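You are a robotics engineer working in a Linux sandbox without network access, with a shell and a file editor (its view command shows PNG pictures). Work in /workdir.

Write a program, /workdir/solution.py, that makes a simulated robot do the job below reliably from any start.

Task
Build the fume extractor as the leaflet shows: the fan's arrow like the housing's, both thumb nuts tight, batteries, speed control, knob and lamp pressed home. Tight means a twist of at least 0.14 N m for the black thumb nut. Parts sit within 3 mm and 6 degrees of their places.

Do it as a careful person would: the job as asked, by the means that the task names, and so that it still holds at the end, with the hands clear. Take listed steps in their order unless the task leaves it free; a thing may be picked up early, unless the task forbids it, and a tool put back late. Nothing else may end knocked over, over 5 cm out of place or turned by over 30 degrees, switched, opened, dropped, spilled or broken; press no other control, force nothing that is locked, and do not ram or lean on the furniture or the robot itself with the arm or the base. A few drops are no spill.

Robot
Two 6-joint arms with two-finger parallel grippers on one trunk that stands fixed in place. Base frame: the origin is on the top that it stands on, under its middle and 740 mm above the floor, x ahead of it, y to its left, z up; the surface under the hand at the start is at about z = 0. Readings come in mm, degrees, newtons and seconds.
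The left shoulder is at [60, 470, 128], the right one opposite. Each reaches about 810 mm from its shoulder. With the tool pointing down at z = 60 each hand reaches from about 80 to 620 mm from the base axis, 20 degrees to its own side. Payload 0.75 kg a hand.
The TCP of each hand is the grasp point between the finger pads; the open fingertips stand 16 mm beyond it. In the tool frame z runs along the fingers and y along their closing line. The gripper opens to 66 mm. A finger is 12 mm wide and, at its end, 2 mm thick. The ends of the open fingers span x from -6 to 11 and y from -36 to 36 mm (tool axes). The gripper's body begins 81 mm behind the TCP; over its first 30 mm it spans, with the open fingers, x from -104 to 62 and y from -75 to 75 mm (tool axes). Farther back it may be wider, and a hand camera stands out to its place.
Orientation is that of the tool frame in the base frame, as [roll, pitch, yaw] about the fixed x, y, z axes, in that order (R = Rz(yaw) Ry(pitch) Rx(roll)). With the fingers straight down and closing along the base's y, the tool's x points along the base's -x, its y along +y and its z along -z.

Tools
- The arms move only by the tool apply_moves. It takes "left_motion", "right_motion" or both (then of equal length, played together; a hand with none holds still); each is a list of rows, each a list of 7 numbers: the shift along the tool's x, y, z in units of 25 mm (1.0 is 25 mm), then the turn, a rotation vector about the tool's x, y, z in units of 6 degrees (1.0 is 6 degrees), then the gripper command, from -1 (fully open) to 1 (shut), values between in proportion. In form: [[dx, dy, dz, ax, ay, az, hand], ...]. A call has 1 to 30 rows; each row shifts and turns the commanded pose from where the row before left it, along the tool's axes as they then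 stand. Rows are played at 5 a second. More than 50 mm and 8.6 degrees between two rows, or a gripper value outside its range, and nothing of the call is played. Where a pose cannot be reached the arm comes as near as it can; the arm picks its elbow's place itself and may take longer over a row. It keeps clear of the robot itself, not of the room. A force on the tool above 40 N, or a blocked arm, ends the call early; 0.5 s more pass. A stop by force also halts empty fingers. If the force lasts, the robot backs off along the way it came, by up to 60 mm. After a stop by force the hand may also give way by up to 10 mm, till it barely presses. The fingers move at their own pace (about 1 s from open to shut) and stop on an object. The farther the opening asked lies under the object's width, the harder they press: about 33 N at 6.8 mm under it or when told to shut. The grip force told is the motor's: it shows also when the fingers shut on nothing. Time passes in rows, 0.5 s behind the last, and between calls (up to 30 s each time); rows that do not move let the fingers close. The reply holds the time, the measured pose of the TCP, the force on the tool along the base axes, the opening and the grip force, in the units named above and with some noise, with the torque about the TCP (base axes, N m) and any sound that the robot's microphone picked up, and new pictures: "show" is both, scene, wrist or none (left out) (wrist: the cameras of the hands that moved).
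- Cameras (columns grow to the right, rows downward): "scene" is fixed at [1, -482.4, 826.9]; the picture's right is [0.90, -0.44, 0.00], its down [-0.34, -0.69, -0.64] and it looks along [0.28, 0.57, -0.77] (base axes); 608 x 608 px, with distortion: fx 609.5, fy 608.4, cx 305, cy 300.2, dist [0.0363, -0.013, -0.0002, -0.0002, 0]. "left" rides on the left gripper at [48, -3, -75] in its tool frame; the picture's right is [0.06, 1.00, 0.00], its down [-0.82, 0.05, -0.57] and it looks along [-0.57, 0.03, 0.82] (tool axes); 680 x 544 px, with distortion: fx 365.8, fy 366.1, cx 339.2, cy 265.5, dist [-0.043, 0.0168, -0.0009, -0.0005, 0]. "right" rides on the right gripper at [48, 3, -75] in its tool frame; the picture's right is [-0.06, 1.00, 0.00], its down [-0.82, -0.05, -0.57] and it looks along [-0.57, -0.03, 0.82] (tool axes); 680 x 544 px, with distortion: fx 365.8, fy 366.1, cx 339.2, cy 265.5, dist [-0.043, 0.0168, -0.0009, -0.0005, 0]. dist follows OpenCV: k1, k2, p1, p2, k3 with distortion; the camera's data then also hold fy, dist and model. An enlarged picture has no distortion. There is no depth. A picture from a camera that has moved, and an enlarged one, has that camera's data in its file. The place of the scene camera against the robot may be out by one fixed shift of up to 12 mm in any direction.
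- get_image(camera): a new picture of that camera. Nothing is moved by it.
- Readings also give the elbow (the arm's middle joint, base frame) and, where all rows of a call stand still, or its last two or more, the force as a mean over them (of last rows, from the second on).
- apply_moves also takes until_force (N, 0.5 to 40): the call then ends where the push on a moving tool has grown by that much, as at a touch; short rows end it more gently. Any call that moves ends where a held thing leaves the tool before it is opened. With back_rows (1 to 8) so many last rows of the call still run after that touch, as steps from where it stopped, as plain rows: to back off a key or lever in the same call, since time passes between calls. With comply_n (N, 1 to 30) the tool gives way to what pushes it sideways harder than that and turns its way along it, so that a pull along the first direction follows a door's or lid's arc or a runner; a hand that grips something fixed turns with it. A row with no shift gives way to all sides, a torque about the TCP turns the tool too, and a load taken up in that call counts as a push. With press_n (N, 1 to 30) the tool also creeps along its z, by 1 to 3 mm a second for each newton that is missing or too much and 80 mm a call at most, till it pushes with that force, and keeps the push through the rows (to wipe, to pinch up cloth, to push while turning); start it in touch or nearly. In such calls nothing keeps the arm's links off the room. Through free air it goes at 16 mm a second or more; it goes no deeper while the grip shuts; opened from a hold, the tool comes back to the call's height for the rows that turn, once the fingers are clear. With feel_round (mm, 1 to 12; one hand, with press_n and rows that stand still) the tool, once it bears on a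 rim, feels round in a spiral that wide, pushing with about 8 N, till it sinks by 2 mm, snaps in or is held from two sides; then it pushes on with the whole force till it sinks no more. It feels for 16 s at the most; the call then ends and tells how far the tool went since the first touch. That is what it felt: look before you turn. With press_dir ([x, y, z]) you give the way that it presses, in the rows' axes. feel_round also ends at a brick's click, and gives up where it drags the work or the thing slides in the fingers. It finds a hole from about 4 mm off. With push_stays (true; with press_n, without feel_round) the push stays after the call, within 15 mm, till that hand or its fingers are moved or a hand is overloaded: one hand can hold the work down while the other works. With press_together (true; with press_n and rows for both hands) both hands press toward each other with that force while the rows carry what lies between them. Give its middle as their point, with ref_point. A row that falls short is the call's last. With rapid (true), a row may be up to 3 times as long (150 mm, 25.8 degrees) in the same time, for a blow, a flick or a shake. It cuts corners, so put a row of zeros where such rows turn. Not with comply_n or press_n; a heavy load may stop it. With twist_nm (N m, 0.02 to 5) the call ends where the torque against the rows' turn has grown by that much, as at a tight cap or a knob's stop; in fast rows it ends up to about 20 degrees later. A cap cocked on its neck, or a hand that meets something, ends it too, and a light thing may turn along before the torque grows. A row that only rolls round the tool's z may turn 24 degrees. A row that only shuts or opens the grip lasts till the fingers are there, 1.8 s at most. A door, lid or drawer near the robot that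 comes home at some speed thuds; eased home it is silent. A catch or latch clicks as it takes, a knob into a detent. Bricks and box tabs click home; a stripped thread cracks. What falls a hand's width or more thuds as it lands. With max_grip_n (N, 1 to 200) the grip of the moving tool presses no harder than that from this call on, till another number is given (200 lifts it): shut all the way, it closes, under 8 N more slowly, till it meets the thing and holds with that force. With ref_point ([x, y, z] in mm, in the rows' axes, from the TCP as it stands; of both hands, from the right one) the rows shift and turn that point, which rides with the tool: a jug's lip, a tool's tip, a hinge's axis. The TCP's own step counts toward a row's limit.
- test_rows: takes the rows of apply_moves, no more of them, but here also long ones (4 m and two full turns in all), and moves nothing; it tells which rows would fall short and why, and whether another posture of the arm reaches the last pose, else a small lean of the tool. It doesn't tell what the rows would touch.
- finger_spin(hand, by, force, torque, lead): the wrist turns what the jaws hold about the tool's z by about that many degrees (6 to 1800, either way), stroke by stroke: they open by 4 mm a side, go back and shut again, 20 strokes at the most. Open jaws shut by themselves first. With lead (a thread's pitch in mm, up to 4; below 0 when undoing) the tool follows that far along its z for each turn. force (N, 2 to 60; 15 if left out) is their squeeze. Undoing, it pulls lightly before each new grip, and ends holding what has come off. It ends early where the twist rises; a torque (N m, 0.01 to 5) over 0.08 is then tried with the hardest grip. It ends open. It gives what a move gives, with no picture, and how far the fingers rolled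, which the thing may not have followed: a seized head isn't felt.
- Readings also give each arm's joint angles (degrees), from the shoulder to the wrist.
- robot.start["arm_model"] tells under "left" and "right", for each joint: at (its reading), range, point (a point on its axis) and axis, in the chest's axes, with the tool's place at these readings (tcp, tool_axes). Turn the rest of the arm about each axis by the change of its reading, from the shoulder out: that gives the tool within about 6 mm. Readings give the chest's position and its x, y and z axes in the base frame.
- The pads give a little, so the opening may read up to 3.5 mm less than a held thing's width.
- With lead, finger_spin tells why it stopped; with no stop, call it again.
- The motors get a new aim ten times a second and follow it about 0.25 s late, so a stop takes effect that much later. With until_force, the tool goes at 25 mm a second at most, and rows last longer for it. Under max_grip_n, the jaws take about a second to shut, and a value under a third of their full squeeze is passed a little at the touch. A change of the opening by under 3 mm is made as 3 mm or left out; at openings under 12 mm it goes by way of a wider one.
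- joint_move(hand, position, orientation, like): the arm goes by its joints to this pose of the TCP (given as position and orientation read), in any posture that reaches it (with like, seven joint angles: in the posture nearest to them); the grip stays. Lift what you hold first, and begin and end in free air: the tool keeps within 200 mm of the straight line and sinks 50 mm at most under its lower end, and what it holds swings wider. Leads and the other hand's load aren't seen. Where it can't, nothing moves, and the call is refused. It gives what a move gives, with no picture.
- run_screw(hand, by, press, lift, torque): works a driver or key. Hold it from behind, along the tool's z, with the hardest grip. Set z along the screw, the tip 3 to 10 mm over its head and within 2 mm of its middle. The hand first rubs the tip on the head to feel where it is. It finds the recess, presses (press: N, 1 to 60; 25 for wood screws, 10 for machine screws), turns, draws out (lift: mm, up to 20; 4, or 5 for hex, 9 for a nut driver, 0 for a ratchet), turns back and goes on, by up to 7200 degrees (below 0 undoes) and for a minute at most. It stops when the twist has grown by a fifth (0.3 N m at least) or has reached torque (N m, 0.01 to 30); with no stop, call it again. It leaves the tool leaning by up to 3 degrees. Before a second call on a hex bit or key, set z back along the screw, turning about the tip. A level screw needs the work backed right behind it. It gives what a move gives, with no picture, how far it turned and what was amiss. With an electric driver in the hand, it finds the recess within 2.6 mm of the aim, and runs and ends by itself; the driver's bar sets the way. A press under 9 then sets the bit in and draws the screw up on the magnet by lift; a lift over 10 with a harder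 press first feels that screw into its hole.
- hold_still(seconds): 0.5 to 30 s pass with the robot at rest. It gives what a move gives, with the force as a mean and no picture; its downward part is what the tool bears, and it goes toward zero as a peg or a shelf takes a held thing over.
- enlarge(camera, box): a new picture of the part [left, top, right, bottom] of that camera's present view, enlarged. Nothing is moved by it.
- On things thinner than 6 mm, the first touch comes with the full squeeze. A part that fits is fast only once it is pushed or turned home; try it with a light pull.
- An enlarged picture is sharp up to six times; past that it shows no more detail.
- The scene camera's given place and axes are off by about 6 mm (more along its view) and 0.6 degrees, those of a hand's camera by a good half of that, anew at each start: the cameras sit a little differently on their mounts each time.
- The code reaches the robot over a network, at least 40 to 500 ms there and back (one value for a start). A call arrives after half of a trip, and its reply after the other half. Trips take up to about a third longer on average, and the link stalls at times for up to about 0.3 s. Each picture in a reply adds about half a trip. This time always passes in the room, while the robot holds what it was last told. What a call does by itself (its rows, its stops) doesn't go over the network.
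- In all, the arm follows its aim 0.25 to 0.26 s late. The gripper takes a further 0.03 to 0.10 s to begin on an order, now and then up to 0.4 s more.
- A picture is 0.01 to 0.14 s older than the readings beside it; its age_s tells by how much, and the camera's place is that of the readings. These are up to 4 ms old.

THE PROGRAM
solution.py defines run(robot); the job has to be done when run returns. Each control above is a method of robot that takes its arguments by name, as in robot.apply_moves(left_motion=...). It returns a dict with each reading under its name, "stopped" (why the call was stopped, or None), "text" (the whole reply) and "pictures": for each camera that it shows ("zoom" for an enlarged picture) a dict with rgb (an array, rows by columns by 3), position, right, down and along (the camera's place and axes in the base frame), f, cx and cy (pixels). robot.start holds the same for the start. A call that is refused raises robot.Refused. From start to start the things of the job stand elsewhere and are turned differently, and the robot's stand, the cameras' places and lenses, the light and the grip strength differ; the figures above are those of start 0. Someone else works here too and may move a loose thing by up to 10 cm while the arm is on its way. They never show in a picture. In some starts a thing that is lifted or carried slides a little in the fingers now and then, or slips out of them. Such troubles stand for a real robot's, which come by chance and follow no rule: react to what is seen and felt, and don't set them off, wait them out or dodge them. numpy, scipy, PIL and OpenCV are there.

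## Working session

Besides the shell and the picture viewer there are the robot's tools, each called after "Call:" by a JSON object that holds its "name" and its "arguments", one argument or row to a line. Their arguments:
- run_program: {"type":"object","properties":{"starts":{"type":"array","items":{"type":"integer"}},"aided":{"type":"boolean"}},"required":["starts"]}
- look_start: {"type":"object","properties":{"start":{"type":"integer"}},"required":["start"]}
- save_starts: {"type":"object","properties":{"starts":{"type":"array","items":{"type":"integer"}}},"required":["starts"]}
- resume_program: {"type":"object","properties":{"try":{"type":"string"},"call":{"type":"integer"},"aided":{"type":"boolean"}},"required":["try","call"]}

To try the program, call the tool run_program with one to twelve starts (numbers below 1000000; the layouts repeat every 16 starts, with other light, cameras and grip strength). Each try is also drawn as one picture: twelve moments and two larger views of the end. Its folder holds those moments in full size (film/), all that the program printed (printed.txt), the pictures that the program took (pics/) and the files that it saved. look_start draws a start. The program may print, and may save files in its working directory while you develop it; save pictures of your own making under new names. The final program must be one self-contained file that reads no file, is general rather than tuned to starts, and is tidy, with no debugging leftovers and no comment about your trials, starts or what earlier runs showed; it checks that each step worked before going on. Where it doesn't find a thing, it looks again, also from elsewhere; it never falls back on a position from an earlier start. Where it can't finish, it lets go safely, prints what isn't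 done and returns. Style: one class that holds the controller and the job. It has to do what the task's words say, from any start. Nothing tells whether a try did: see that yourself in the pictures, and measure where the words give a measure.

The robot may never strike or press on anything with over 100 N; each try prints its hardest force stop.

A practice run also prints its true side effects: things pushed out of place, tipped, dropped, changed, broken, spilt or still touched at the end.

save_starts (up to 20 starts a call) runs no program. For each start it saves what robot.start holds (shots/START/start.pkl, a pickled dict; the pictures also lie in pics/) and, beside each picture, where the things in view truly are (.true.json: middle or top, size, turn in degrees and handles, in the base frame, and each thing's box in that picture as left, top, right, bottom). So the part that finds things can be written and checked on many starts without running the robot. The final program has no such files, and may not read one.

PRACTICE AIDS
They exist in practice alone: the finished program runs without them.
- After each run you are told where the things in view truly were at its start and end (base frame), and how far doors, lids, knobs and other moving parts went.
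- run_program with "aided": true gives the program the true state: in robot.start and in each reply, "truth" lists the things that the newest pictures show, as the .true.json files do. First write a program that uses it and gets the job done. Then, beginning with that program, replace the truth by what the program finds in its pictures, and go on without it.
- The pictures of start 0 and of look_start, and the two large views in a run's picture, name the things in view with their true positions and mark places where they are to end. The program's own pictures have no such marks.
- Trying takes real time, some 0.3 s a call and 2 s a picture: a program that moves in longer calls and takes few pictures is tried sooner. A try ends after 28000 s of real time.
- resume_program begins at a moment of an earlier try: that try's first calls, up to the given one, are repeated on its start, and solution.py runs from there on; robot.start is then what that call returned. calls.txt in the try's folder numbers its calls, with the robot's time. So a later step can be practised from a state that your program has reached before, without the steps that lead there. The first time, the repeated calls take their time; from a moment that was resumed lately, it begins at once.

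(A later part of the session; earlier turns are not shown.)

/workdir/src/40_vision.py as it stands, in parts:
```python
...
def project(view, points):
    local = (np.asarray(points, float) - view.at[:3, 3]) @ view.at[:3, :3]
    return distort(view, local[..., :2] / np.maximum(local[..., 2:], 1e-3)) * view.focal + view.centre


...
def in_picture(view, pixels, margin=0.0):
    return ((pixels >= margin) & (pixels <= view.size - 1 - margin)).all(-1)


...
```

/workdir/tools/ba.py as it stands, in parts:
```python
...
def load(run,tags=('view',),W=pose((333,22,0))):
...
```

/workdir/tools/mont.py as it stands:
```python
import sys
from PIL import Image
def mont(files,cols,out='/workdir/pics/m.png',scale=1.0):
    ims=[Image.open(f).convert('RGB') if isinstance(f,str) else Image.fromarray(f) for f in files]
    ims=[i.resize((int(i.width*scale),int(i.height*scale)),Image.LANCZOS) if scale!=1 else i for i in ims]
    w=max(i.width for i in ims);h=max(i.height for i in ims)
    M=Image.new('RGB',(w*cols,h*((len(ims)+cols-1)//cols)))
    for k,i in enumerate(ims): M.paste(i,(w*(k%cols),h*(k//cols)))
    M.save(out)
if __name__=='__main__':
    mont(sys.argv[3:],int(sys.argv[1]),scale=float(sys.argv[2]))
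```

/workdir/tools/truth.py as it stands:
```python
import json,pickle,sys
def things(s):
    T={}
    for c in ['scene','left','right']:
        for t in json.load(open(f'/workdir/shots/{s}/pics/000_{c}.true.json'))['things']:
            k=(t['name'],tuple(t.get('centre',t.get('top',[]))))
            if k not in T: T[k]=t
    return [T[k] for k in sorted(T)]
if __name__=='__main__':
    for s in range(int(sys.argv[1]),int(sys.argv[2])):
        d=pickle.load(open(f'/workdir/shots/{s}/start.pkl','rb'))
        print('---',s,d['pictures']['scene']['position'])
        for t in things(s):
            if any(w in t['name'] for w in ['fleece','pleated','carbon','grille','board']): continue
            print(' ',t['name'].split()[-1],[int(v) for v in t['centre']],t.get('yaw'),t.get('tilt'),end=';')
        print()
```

```bash
cd /workdir; python3 tools/truth.py 0 16; cat shots/0/pics/000_scene.true.json | head -c 3000; cat tools/ba.py
```

```text
--- 0 [   1.  -482.4  826.9]
  nut [190, -22, 8] 100.0 22;  nut [292, -301, 14] 22.0 0;  fan [278, 174, 52] -90.0 0;  housing [306, 22, 67] -90.0 0;  lid [419, 277, 30] 78.0 0;  lamp [220, -297, 16] -55.0 87;  battery [227, -242, 18] 76.0 90;  battery [387, 151, 18] 177.0 90;  control [152, -149, 13] -21.0 90;  knob [350, -95, 16] 16.0 0;
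--- 1 [-103.7  482.2  839. ]
  nut [270, -142, 14] -26.0 0;  nut [410, -237, 14] 123.0 0;  fan [153, 283, 40] -124.0 0;  housing [306, 22, 67] -90.0 0;  lid [403, 257, 30] -90.0 0;  lamp [402, -295, 16] -173.0 87;  battery [218, -302, 18] 95.0 90;  battery [476, -58, 20] 153.0 92;  control [207, -215, 21] -76.0 90;  knob [415, -79, 16] -25.0 0;
--- 2 [  70.9   25.8 1036.6]
  nut [269, -186, 14] -105.0 0;  nut [421, -295, 14] -18.0 0;  fan [165, 135, 40] 156.0 0;  housing [306, 22, 67] -90.0 0;  lid [403, 257, 30] -90.0 0;  lamp [208, -118, 16] -163.0 87;  battery [367, -247, 18] -154.0 90;  battery [439, 62, 18] 129.0 90;  control [431, -231, 21] -88.0 90;  knob [490, -116, 10] 99.0 88;
--- 3 [ -50.8 -422.8  900.2]
  nut [246, -164, 14] 91.0 0;  nut [379, -238, 14] 142.0 0;  fan [147, 65, 40] -52.0 0;  housing [306, 22, 67] -90.0 0;  lid [403, 257, 30] -90.0 0;  lamp [225, -218, 16] -165.0 87;  battery [342, -333, 18] 165.0 90;  battery [470, -9, 18] -11.0 90;  control [138, -134, 13] -61.0 90;  knob [457, -139, 16] -133.0 0;
--- 4 [121.1 825.1 511.7]
  nut [209, -157, 14] 21.0 0;  nut [378, -305, 14] 83.0 0;  fan [125, 178, 13] -5.0 90;  housing [306, 22, 67] -90.0 0;  lid [403, 257, 30] -90.0 0;  lamp [320, -337, 16] 30.0 87;  battery [157, -113, 10] 93.0 90;  battery [451, 87, 18] 5.0 90;  control [129, -42, 13] 102.0 90;  knob [452, -33, 16] 31.0 0;
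--- 5 [  44.2    9.9 1100. ]
  nut [203, -262, 14] 129.0 0;  nut [280, -112, 14] 32.0 0;  t-shirt [351, -477, 44] None None;  fan [153, 159, 40] 134.0 0;  housing [306, 22, 67] -90.0 0;  lid [403, 257, 30] -90.0 0;  lamp [199, -122, 16] -147.0 105;  battery [189, -196, 17] -180.0 83;  battery [425, -45, 18] -118.0 90;  control [281, -316, 21] 43.0 90;  knob [411, 88, 16] 29.0 0;
--- 6 [ -61.   215.7 1351. ]
  nut [292, -188, 14] 115.0 0;  nut [362, -282, 14] 46.0 0;  fan [169, 198, 40] 2.0 0;  housing [306, 22, 67] -90.0 0;  lid [403, 257, 30] -90.0 0;  lamp [155, -136, 8] 150.0 87;  battery [145, -76, 10] -100.0 90;  battery [428, 121, 18] -12.0 90;  control [180, -222, 17] -44.0 101;  knob [460, -174, 16] -98.0 0;
--- 7 [-242.7  425.9  876.6]
  nut [126, -161, 6] 33.0 0;  nut [226, -285, 14] -66.0 0;  t-shirt [351, -477, 44] None None;  fan [147, 198, 13] 97.0 90;  housing [306, 22, 67] -90.0 0;  lid [403, 257, 30] -90.0 0;  lamp [213, -230, 16] -132.0 87;  battery [335, -313, 18] 105.0 90;  battery [419, -21, 18] -110.0 90;  control [282, -169, 21] 89.0 90;  knob [407, -101, 16] 118.0 0;
--- 8 [-497.3 1136.2 1092. ]
  nut [308, -212, 14] 79.0 0;  nut [425, -237, 14] 20.0 0;  fan [184, 125, 40] 1.0 0;  housing [306, 22, 67] -90.0 0;  lid [403, 257, 30] -90.0 0;  lamp [200, -20, 16] 160.0 87;  battery [285, -319, 18] 2.0 90;  battery [295, -123, 18] -158.0 90;  control [382, -262, 21] 144.0 90;  knob [500, -180, 10] 87.0 88;
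--- 9 [ -92.4  188.6 1363.1]
  nut [275, -299, 14] -61.0 0;  nut [311, -233, 14] -114.0 0;  fan [149, 282, 40] 89.0 0;  housing [306, 22, 67] -90.0 0;  lid [442, 259, 30] 84.0 0;  lamp [410, -290, 16] -85.0 87;  battery [237, -98, 18] 179.0 90;  battery [417, 76, 18] 97.0 90;  control [349, -338, 21] 116.0 90;  knob [459, -65, 16] 166.0 0;
--- 10 [-131.  -416.5  950. ]
  nut [205, -142, 14] 25.0 0;  nut [323, -350, 14] 6.0 0;  t-shirt [351, -477, 44] None None;  fan [205, 338, 48] 173.0 0;  housing [306, 22, 67] -90.0 0;  lid [416, 294, 30] -177.0 0;  lamp [206, -288, 16] -80.0 86;  battery [159, -161, 10] 6.0 90;  battery [484, -84, 17] 0.0 84;  control [66, -194, 13] 27.0 90;  knob [410, 138, 16] 130.0 0;
--- 11 [-116.4 -464.4  928.1]
  nut [191, -186, 10] -125.0 47;  nut [444, -242, 14] -104.0 0;  t-shirt [351, -477, 44] None None;  fan [200, 155, 48] 179.0 0;  housing [306, 22, 67] -90.0 0;  lid [422, 274, 30] -91.0 0;  lamp [139, -266, 8] -10.0 87;  battery [373, -238, 18] 169.0 90;  battery [417, 100, 18] 42.0 90;  control [311, -289, 21] -58.0 90;  knob [429, -129, 16] -36.0 0;
--- 12 [  57.9 -105.  1018.9]
  nut [205, -150, 14] 148.0 0;  nut [253, -251, 14] -132.0 0;  fan [135, 7, 13] -122.0 90;  housing [306, 22, 67] -90.0 0;  lid [403, 257, 30] -90.0 0;  lamp [247, -137, 16] -115.0 87;  battery [402, -264, 18] 67.0 90;  battery [439, 125, 18] 175.0 90;  control [63, -136, 13] 56.0 90;  knob [444, -186, 16] 102.0 0;
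--- 13 [ -15.4 -416.9  882.8]
  nut [200, -42, 14] 127.0 0;  nut [233, -241, 14] -69.0 0;  fan [278, 174, 52] -90.0 0;  housing [306, 22, 67] -90.0 0;  lid [403, 257, 30] -90.0 0;  lamp [274, -310, 16] -174.0 87;  battery [220, -101, 18] -173.0 90;  battery [422, -35, 18] -129.0 90;  control [447, -261, 21] 5.0 90;  knob [468, -98, 16] 0.0 0;
--- 14 [  91.4 -141.  1053.1]
  nut [96, -9, 6] -46.0 0;  nut [372, -268, 14] 111.0 0;  fan [178, 326, 40] 1.0 0;  housing [306, 22, 67] -90.0 0;  lid [403, 257, 30] -90.0 0;  leaflet [608, 32, 133] -90.0 0;  lamp [237, -223, 16] 152.0 87;  battery [339, -338, 18] -118.0 90;  battery [451, -60, 18] 7.0 90;  knob [436, -156, 16] 72.0 0;
--- 15 [  97.8 -554.7  883.9]
  nut [306, -282, 14] -4.0 0;  nut [374, -348, 14] -114.0 0;  fan [169, 135, 40] 159.0 0;  housing [306, -28, 67] -90.0 0;  lid [403, 239, 30] 15.0 0;  lamp [265, -279, 16] 165.0 87;  battery [428, -262, 18] -92.0 90;  battery [465, -54, 18] -57.0 90;  control [293, -378, 21] 126.0 90;  knob [336, -214, 16] -65.0 0;
{"time_s": 0.0, "things": [{"name": "intake grille", "centre": [278.0, 377.0, 59.0], "size": [4.0, 80.0, 94.0], "yaw": -90.0, "tilt": 0, "foot_top_z": [12.0, 106.0], "box": [213, 167, 256, 209]}, {"name": "fleece filter", "centre": [278.0, 332.0, 59.0], "size": [8.0, 80.0, 94.0], "yaw": -90.0, "tilt": 0, "foot_top_z": [12.0, 106.0], "box": [222, 180, 265, 224]}, {"name": "pleated filter", "centre": [278.0, 284.0, 59.0], "size": [16.0, 80.0, 94.0], "yaw": -90.0, "tilt": 0, "foot_top_z": [12.0, 106.0], "box": [231, 197, 277, 242]}, {"name": "carbon filter", "centre": [278.0, 232.0, 59.0], "size": [12.0, 80.0, 94.0], "yaw": -90.0, "tilt": 0, "foot_top_z": [12.0, 106.0], "box": [243, 215, 289, 261]}, {"name": "extractor fan", "centre": [278.0, 174.0, 52.0], "size":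 [25.0, 80.0, 80.0], "yaw": -90.0, "tilt": 0, "foot_top_z": [12.0, 92.0], "box": [255, 234, 305, 285]}, {"name": "intake grille", "centre": [393.0, 377.0, 59.0], "size": [4.0, 80.0, 94.0], "yaw": -90.0, "tilt": 0, "foot_top_z": [12.0, 106.0], "box": [271, 150, 310, 192]}, {"name": "extractor lid", "centre": [419.0, 277.0, 30.0], "size": [124.0, 102.0, 44.0], "yaw": 78.0, "tilt": 0, "foot_top_z": [8.0, 52.0], "box": [292, 193, 325, 246]}, {"name": "black thumb nut", "centre": [292.0, -301.0, 14.0], "size": [22.0, 21.0, 12.0], "yaw": 22.0, "tilt": 0, "foot_top_z": [8.0, 20.0], "box": [432, 506, 450, 524]}, {"name": "slide-in battery", "centre": [387.0, 151.0, 18.0], "size": [20.0, 38.0, 70.0], "yaw": 177.0, "tilt": 90, "foot_top_z": [8.0, 28.0], "box": [320, 257, 328, 278]}, {"name": "black thumb nut", "centre": [190.0, -22.0, 8.0], "size": [22.0, 21.0, 12.0], "yaw": 100.0, "tilt": 22, "foot_top_z": [-2.0, 18.0], "box": [274, 375, 290, 391]}, {"name": "slide-in battery", "centre": [227.0, -242.0, 18.0], "size": [20.0, 38.0, 70.0], "yaw": 76.0, "tilt": 90, "foot_top_z": [8.0, 28.0], "box": [380, 468, 396, 524]}, {"name": "speed control", "centre": [152.0, -149.0, 13.0], "size": [30.0, 26.0, 41.0], "yaw": -21.0, "tilt": 90, "foot_top_z": [0.0, 26.0], "box": [284, 443, 307, 476]}, {"name": "speed knob", "centre": [350.0, -95.0, 16.0], "size": [20.0, 20.0, 16.0], "yaw": 16.0, "tilt": 0, "foot_top_z": [8.0, 24.0], "box": [389, 381, 397, 386]}, {"name": "pilot lamp", "centre": [220.0, -297.0, 16.0], "size": [18.0, 18.0, 54.0], "yaw": -55.0, "tilt": 87, "foot_top_z": [4.0, 28.0], "box": [381, 521, 408, 555]}, {"name": "extractor housing", "centre": [306.0, 22.0, 67.0], "size": [176.0, 156.0, 118.0], "yaw": -90.0, "tilt": 0, "foot_top_z": [8.0, 127.0], "box": [270, 271, 403, 389]},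 {"name": "extractor work board", "centre": [338.0, 32.0, 13.0], "size": [780.0, 280.0, 26.0], "yaw": -90.0, "tilt": 0, "foot_top_z": [0.0, 26.0], "box": [192, 172, 575, 591]}]}from pm import *
from kin import P_,Q
from mont import mont
import json
def bundle(build,P,free,shots,sched,sig=3.0,camsig=(8,8,8,2,2,2),others=None,spacing=2.5,limit=700,camlink=None):
    """shots: list of Record(views=[(view, relative pose)], C=camera pose, C0)"""
    P=dict(P);Pi=dict(P)
    for reach,widths in sched:
        S=shape(build(P),spacing)
        dE=[]
        for k in free:
            Pk=dict(P);Pk[k]+=.01
            dE.append((np.concatenate([p.edges for p in build(Pk)])[:,:2]-S.edges[:,:2])/.01)
        dE=np.array(dE).reshape(len(free),len(S.edges),2,3)
        tr=[]
        for j,s in enumerate(shots):
            for v,rel in s.views:
                v.at=s.C@rel;v.blockers=[(b,v.at@t) for b,t in v.rel_blockers]
                e=trace(v,S,np.eye(4),others or [(TABLE,np.eye(4))],limit)
                if len(e.index)<3: continue
                z=v.focal[0]/366
                w,f=S.which[e.index],S.share[e.index][None,:,None]
                tr.append((j,v,rel,e,*edge_peaks(*edge_profiles(v,e,int(reach*min(z,3))+1)),dE[:,w,0]*(1-f)+dE[:,w,1]*f,z))
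        n=len(free);dp=np.zeros(n)
        for width in widths:
            N=n+6*len(shots);H=np.zeros((N,N));g=np.zeros(N);ms=[];hit=cnt=0
            for j,v,rel,e,pl,he,D,z in tr:
                v.at=shots[j].C@rel
                pts=e.local+np.einsum('k,knj->nj',dp,D)
                now=((project(v,pts)-e.pixels)*e.normals).sum(1);off=pl-now[:,None];wd=max(width*min(z,3),.6)
                b=(he/(he+12)*np.exp(-.5*(off/(1.5*wd))**2)).argmax(1);r=np.arange(len(b));miss=off[r,b];hh=he[r,b]
                w=e.weights*hh/(hh+np.where(e.plain,3,8))/(1+(miss/wd)**2)**2
                Jc=edge_jacobian(v,pts,e.normals,shots[j].C[:3,3]);Jp=np.einsum('nj,knj->nk',Jc[:,:3],D)
                J=np.c_[Jp,-Jc];ix=np.r_[:n,n+6*j:n+6*j+6];ww=w/z
                H[np.ix_(ix,ix)]+=J.T@(J*ww[:,None]);g[ix]+=J.T@(ww*miss)
                ms.append(Record(view=v,edges=e,miss=miss,weight=w,now=now));hit+=(e.weights*(np.abs(miss)<1)*(hh>0)).sum();cnt+=e.weights.sum()
            H[:n,:n]+=np.eye(n)/sig**2;g[:n]-=(np.array([P[k]-Pi[k] for k in free])+dp)/sig**2
            for j,s in enumerate(shots):
                ix=np.arange(n+6*j,n+6*j+6);c=np.array(getattr(s,'sig',camsig),float)**-2;H[ix,ix]+=c;g[ix]-=c*difference(s.C,s.C0)
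            x=np.linalg.solve(H,g);dp+=x[:n]
            for j,s in enumerate(shots): s.C=nudged(s.C,x[n+6*j:n+6*j+6])
        for k,d in zip(free,dp): P[k]+=d
        print('reach',reach,'inliers',round(hit/cnt,3),flush=True)
    return P,ms,np.sqrt(np.diag(np.linalg.inv(H)))[:n]
def load(run,tags=('view',),W=pose((333,22,0))):
    L=pickle.load(open(f'/workdir/runs/{run}/log.pkl','rb'));out=[];FH=finger_hull(66)
    for i,(tag,r,c) in enumerate(L):
        if tag not in tags: continue
        h=list(r['pictures'])[0];v=make_view(r['pictures'][h]);C=v.at.copy();v.rel_blockers=[(FH,inverse(C)@P_(r,h))];vs=[(v,np.eye(4))]
        if i+1<len(L) and L[i+1][0]=='zoom':
            z=make_view(L[i+1][1]['pictures']['zoom']);z.rel_blockers=v.rel_blockers;vs.append((z,inverse(C)@z.at))
        out.append(Record(key=(run,i),h=h,views=vs,C=inverse(W)@C,C0=inverse(W)@C,read=inverse(W)@C,r=r,cmd=c[h]))
    return out
def lid(P):
    p=Record(**P)
    o=[box(-51,51,-62,62,0,p.dz,'orange'),box(-p.dw,p.dw,-p.dl,p.dl,p.dh0,p.dh1,'black')]
    for s in(-1,1):
        o.append(mark(circle(p.dr,p.dz,s*p.dx,0),Z,'black'));o.append(box(-p.dw2,p.dw2,s*p.dp0,s*p.dp1,p.dz,p.dh0,'black'))
    return o
if __name__=='__main__':
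    shots=load('005_start7')+load('006_start7')
    init={(a,b):C for a,b,h,C in pickle.load(open('/workdir/pics/ba0.pkl','rb'))}
    for h in('left','right'):
        D=np.array([difference(init[s.key],s.C0) for s in shots if s.h==h]);m=np.median(D,0);print(h,m.round(1))
        for s in shots:
            if s.h==h:
                s.C0=nudged(s.C0,m);d=difference(init[s.key],s.C0)
                s.C=init[s.key] if np.abs(d[:3]).max()<7 and np.abs(d[3:]).max()<1.6 else s.C0.copy()
    P=dict(P0,wz=93,rz=92,dz=18,dw=6,dl=40,dh0=34,dh1=44,dr=3.3,dx=45,dw2=6,dp0=30,dp1=40,lidx=70,lidy=235,tt=7,tw=12,fb=6,py1=210,py2=262,py3=310,py4=355,px2=60,px1=-55)
    def build(P):
        o=housing(P)+board(P)+[moved(q,pose((P['lidx'],P['lidy'],8))) for q in lid(P)]
        for t,tone,x,y in((12,'red',P['px1'],P['py1']),(16,'blue',P['px1'],P['py2']),(8,'white',P['px1'],P['py3']),(4,'steel',P['px1'],P['py4']),(4,'steel',P['px2'],P['py4'])):
            tt=P['tt'] if t>4 else 4
            o+=[box(x-40,x+40,y-t/2,y+t/2,12,92,tone),box(x-P['tw'],x+P['tw'],y-tt/2,y+tt/2,92,106,tone)]
        return o
    fixed=['bz','hl','sy','fb']
    free=[k for k in P if k not in fixed]
    P,ms,sd=bundle(build,P,free,shots,[(8,[4,3,2.5]),(6,[3,2,1.5]),(5,[2,1.5,1]),(4,[1.5,1,.8]),(3,[1,.6,.5])],camsig=(3,3,3,.8,.8,.8))
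    print(', '.join(f'{k}={P[k]:.1f}' +(f'({s:.1f})' if s>.25 else '') for k,s in zip(free,sd)))
    pickle.dump((P,{s.key:s.C for s in shots}),open('/workdir/pics/ba1.pkl','wb'))
    mont([draw(shots[k].views[1][0],ms) for k in(0,2,3,6,7,8,13,19,23)],3)
```

```bash
cd /workdir/tools; cat > /tmp/f.py <<'E'
import sys;sys.path.insert(0,'/workdir/tools')
from ba import *
shots=load('005_start7')+load('006_start7')
P,Cs=pickle.load(open('/workdir/pics/ba2.pkl','rb'))
c=np.array([147,198,12.5])-[333,22,0];out=[]
for i,s in enumerate(shots):
    s.C=Cs[s.key]
    for v,rel in s.views:
        v.at=s.C@rel
        p=project(v,c);d=(c-v.at[:3,3])@v.at[:3,2]
        if in_picture(v,p,60) and d>0: out.append((d/v.focal[0],i,v,p))
out.sort(key=lambda o:o[0])
print([(round(o[0],2),o[1]) for o in out])
mont([o[2].rgb for o in out[:6]],3,scale=.8)
E
python3 /tmp/f.py
```

```text
[(np.float64(0.22), 29), (np.float64(0.22), 25), (np.float64(0.22), 26), (np.float64(0.22), 28), (np.float64(0.23), 27), (np.float64(0.53), 12), (np.float64(0.7), 29), (np.float64(0.7), 25), (np.float64(0.72), 26), (np.float64(0.76), 28), (np.float64(0.78), 27), (np.float64(0.81), 9), (np.float64(0.89), 3), (np.float64(0.98), 19), (np.float64(1.03), 12), (np.float64(1.19), 31), (np.float64(1.25), 21)]
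```

View /workdir/pics/m.png

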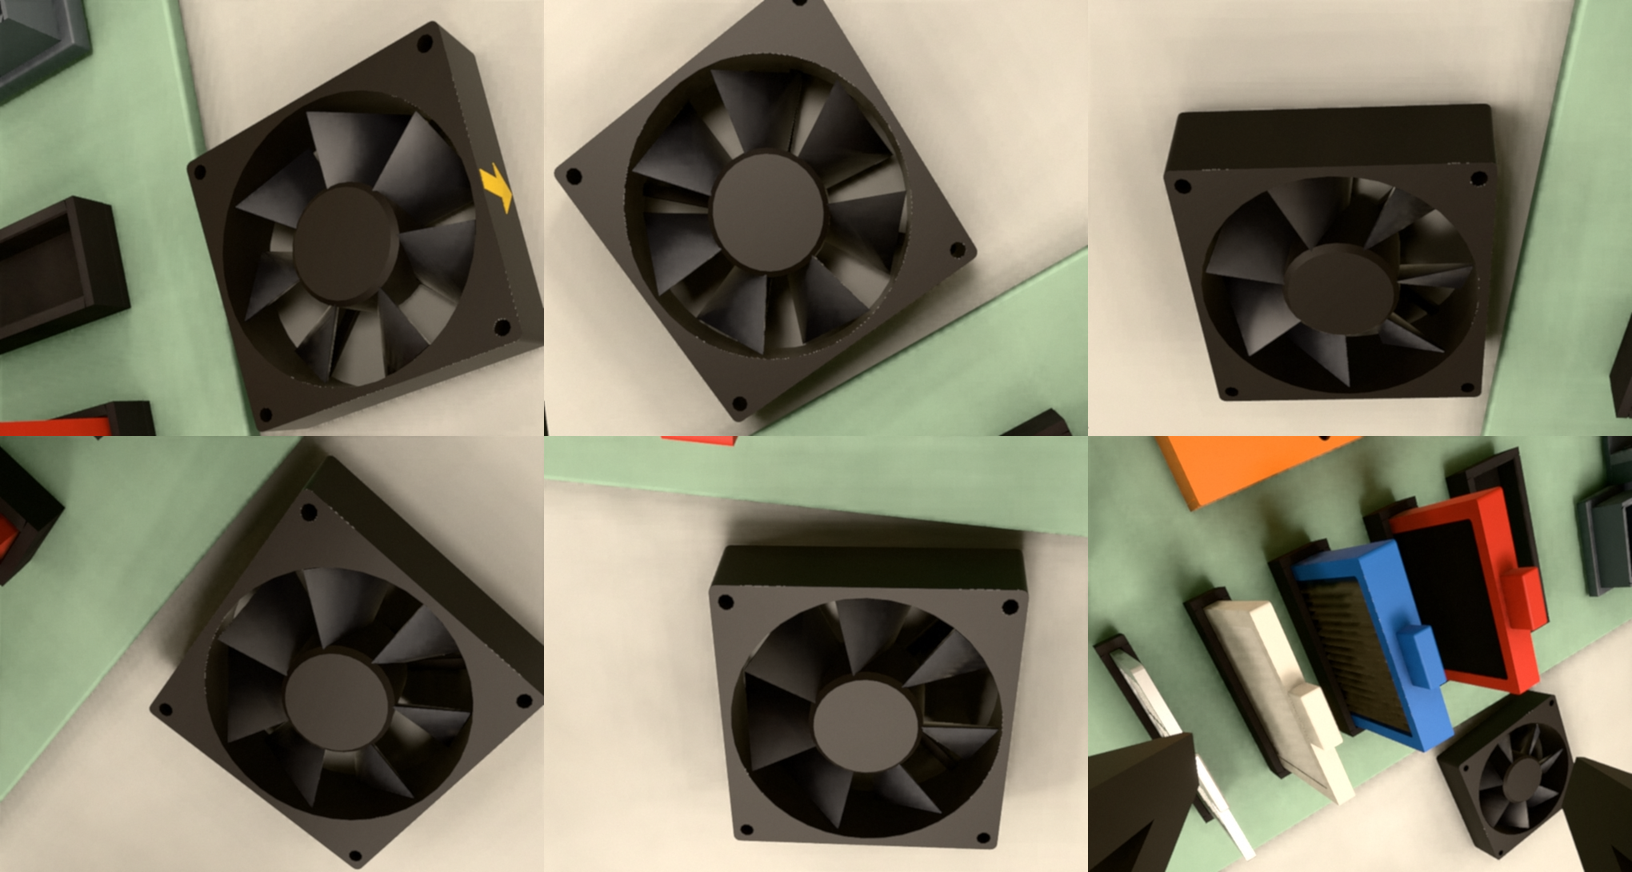

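```bash
cd /workdir; python3 tools/mont.py 4 0.7 shots/{1,2,4,6,9,10,12,15}/pics/000_right.png shots/{2,4,6,9}/pics/000_left.png
```

```text
(no output)
```

View /workdir/pics/m.png

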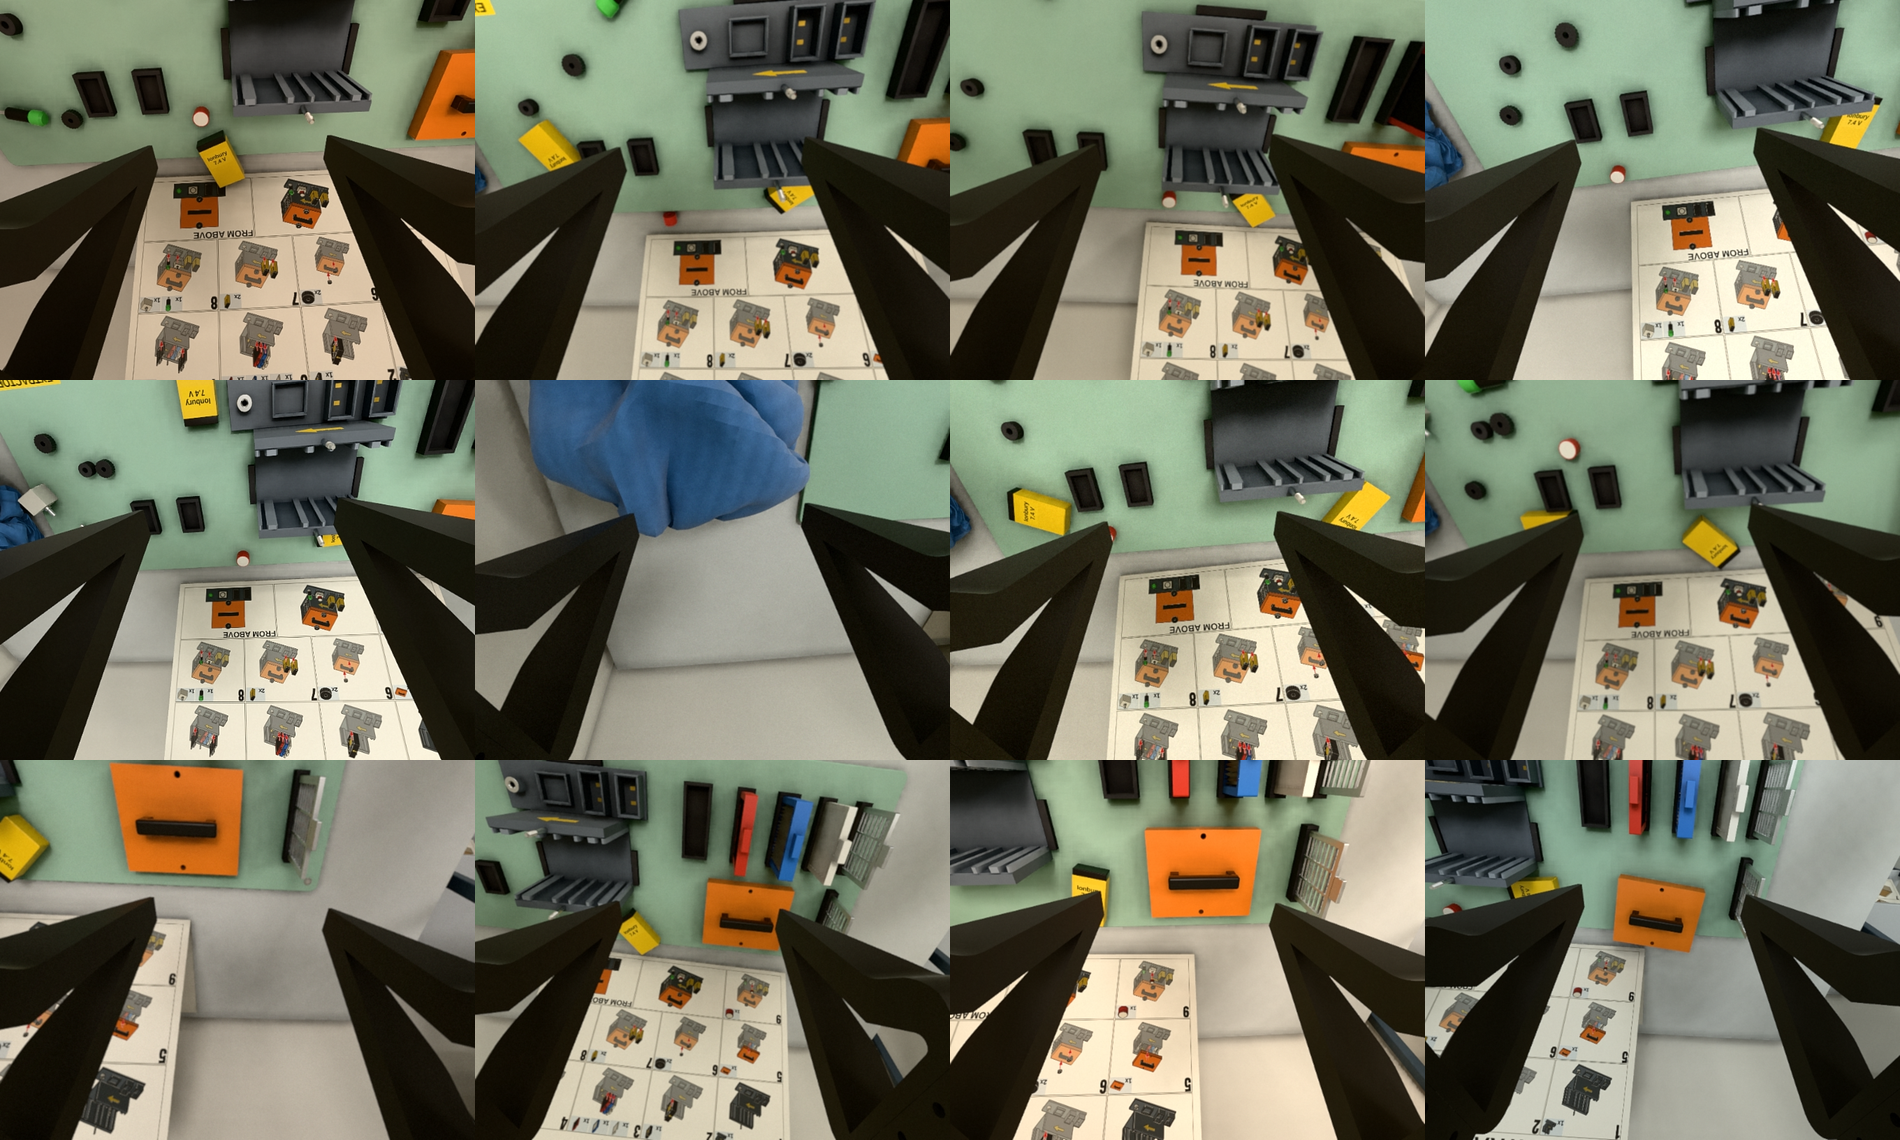

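```bash
cd /workdir/tools; python3 kcal.py 2>&1 | grep -v '^\['; python3 - <<'E'
import pickle,numpy as np
L=pickle.load(open('/workdir/runs/007_start6/log.pkl','rb'))
r=L[5][1];print({k:v for k,v in r.items() if k not in('pictures',)})
for s in (0,3,9):
    d=pickle.load(open(f'/workdir/shots/{s}/start.pkl','rb'));print(d['chest position'],d['chest axes'],d['left_joint angles'],d['right_joint angles'],d['left_position'],d['right_position'])
print({k:v for k,v in d['pictures']['left'].items() if k!='rgb'})
E
```

```text
left offsets rms [1.13 2.47 1.66 0.6  0.43 0.29] med [0.37 0.94 0.55 0.1  0.08 0.05]
    off [ 0.76  0.75 -0.67 -2.84  0.69 -1.84] g [-0. -0.  0. -0. -0. -0.] cam [ 0.85 -1.91  1.74 -0.14  0.28  0.06] dir [0. 0. 0. 0. 0. 0.] sg [0. 0. 0. 0. 0. 0.]
left +gravity rms [1.08 2.51 1.29 0.56 0.44 0.29] med [0.4  0.96 0.43 0.13 0.07 0.05]
    off [ 0.76  0.95 -3.59 -2.84  0.68 -1.84] g [ 0.   -0.03  0.66 -0.1  -0.27  0.02] cam [ 0.83 -1.86  1.74 -0.15  0.26  0.06] dir [0. 0. 0. 0. 0. 0.] sg [0. 0. 0. 0. 0. 0.]
left +dir rms [1.02 2.48 1.15 0.55 0.42 0.26] med [0.49 0.94 0.43 0.11 0.06 0.07]
    off [ 0.76  1.03 -3.63 -2.69  0.61 -1.83] g [-0.   -0.05  0.68  0.03 -0.53  0.02] cam [ 0.84 -1.95  1.64 -0.14  0.24  0.06] dir [-0.01 -0.09 -0.08 -0.19 -0.18 -0.02] sg [0. 0. 0. 0. 0. 0.]
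left +sign rms [1.   2.47 1.11 0.54 0.41 0.26] med [0.56 1.01 0.44 0.11 0.06 0.07]
    off [ 0.76  0.94 -3.46 -2.68  0.6  -1.84] g [-0.   -0.05  0.7   0.28 -1.27  0.02] cam [ 0.81 -1.95  1.58 -0.14  0.22  0.06] dir [-0.01 -0.08 -0.08 -0.2  -0.18 -0.02] sg [-0.    0.1  -0.26 -0.04  0.13  0.04]
right offsets rms [0.9  1.56 0.89 0.44 0.4  0.31] med [0.55 0.5  0.29 0.19 0.1  0.07]
    off [-0.92 -0.13 -0.01  2.09  0.52 -0.13] g [ 0. -0. -0. -0. -0.  0.] cam [ 0.37 -1.91  2.61  0.23 -0.23  0.02] dir [0. 0. 0. 0. 0. 0.] sg [0. 0. 0. 0. 0. 0.]
right +gravity rms [0.86 1.59 0.93 0.42 0.39 0.31] med [0.6  0.58 0.39 0.16 0.12 0.07]
    off [-0.91  0.01 -0.26  2.1   0.51 -0.13] g [ 0.   -0.02  0.06  0.32 -0.3  -0.  ] cam [ 0.33 -1.99  2.49  0.23 -0.23  0.02] dir [0. 0. 0. 0. 0. 0.] sg [0. 0. 0. 0. 0. 0.]
right +dir rms [0.82 1.54 0.91 0.41 0.37 0.32] med [0.5  0.47 0.55 0.15 0.13 0.08]
    off [-0.93  0.01 -0.47  1.93  0.48 -0.15] g [ 0.   -0.01  0.11  0.31 -0.37 -0.  ] cam [ 0.36 -2.04  2.35  0.25 -0.23  0.02] dir [-0.03  0.11  0.03  0.17  0.   -0.01] sg [0. 0. 0. 0. 0. 0.]
right +sign rms [0.81 1.54 0.94 0.39 0.38 0.32] med [0.46 0.5  0.53 0.15 0.12 0.07]
    off [-0.93  0.01 -0.38  1.91  0.47 -0.16] g [ 0.   -0.01  0.1   0.99 -1.11 -0.  ] cam [ 0.35 -2.01  2.35  0.24 -0.23  0.02] dir [-0.03  0.11  0.03  0.19  0.01 -0.01] sg [ 0.    0.   -0.04 -0.13  0.11 -0.  ]
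{'stopped': None, 'text': "clock: 10.1\nleft_position: [329.9, 63.9, 189.1]\nleft_orientation: [179.4, -0.6, -179.1]\nleft_force: [3.3, -6.3, 1.8]\nleft_torque: [-0.08, -0.09, -0.1]\nleft_gripper_width: 65.9\nleft_gripper_force: 0.1\nleft_joint angles: [56.3, 27.5, 0.0, 58.3, 0.2, 95.1, 57.2]\nleft_elbow: [165.9, 311.2, 367.0]\nright_position: [276.2, -253.6, 131.3]\nright_orientation: [179.9, -0.9, 178.8]\nright_force: [3.9, 4.7, -0.4]\nright_torque: [0.02, -0.13, 0.14]\nright_gripper_width: 65.9\nright_gripper_force: 0.1\nright_joint angles: [44.5, -6.4, 0.0, 116.3, 0.8, 70.7, 45.4]\nright_elbow: [78.1, -452.0, 433.1]\nleft joints allow a turn about the tool's z of: [230.0, -110.0]\nright joints allow a turn about the tool's z of: [130.0, -220.0]\nchest position: [0.0, -0.0, 128.0]\nchest axes: [[1.0, 0.0, 0.0], [0.0, 1.0, 0.0], [0.0, 0.0, 1.0]]", 'clock': 10.1, 'left_position': [329.9, 63.9, 189.1], 'left_orientation': [179.4, -0.6, -179.1], 'left_force': [3.3, -6.3, 1.8], 'left_torque': [-0.08, -0.09, -0.1], 'left_gripper_width': 65.9, 'left_gripper_force': 0.1, 'left_joint angles': [56.3, 27.5, 0.0, 58.3, 0.2, 95.1, 57.2], 'left_elbow': [165.9, 311.2, 367.0], 'right_position': [276.2, -253.6, 131.3], 'right_orientation': [179.9, -0.9, 178.8], 'right_force': [3.9, 4.7, -0.4], 'right_torque': [0.02, -0.13, 0.14], 'right_gripper_width': 65.9, 'right_gripper_force': 0.1, 'right_joint angles': [44.5, -6.4, 0.0, 116.3, 0.8, 70.7, 45.4], 'right_elbow': [78.1, -452.0, 433.1], "left joints allow a turn about the tool's z of": [230.0, -110.0], "right joints allow a turn about the tool's z of": [130.0, -220.0], 'chest position': [0.0, -0.0, 128.0], 'chest axes': [[1.0, 0.0, 0.0], [0.0, 1.0, 0.0], [0.0, 0.0, 1.0]]}
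[0.0, 0.0, 128.0] [[1.0, 0.0004, 0.0], [-0.0004, 1.0, 0.0], [0.0, 0.0, 1.0]] [22.0, -15.6, 0.0, 95.0, 0.0, 101.7, 22.1] [63.7, 46.1, 0.0, 14.4, 0.1, 120.8, 63.1] [308.0, 369.7, 288.8] [287.4, -9.0, 241.5]
[0.0, 0.1, 128.2] [[1.0, 0.0004, 0.0], [-0.0004, 1.0, 0.0], [0.0, 0.0, 1.0]] [37.4, -6.4, 0.0, 94.2, -0.1, 93.2, 37.2] [62.8, 33.0, 0.0, 38.7, 0.1, 109.6, 62.2] [315.7, 274.9, 244.7] [285.5, -30.9, 242.3]
[0.1, 0.0, 128.0] [[1.0, 0.0, 0.0], [0.0, 1.0, 0.0], [0.0, 0.0, 1.0]] [37.7, -3.0, 0.0, 81.4, 0.1, 102.8, 37.7] [62.3, 36.9, 0.0, 23.3, 0.1, 121.0, 61.8] [323.8, 265.8, 290.8] [284.7, -41.6, 281.7]
{'position': array([276.8, 262.6, 366.2]), 'right': array([-0.0599,  0.9982,  0.0125]), 'down': array([0.8263, 0.0425, 0.5618]), 'along': array([ 0.5602,  0.0439, -0.8272]), 'f': 365.8, 'cx': 339.2, 'cy': 265.5, 'fy': 366.1, 'dist': array([-0.043 ,  0.0168, -0.0009, -0.0005,  0.    ]), 'model': 'radial', 'age_s': 0.083}
```

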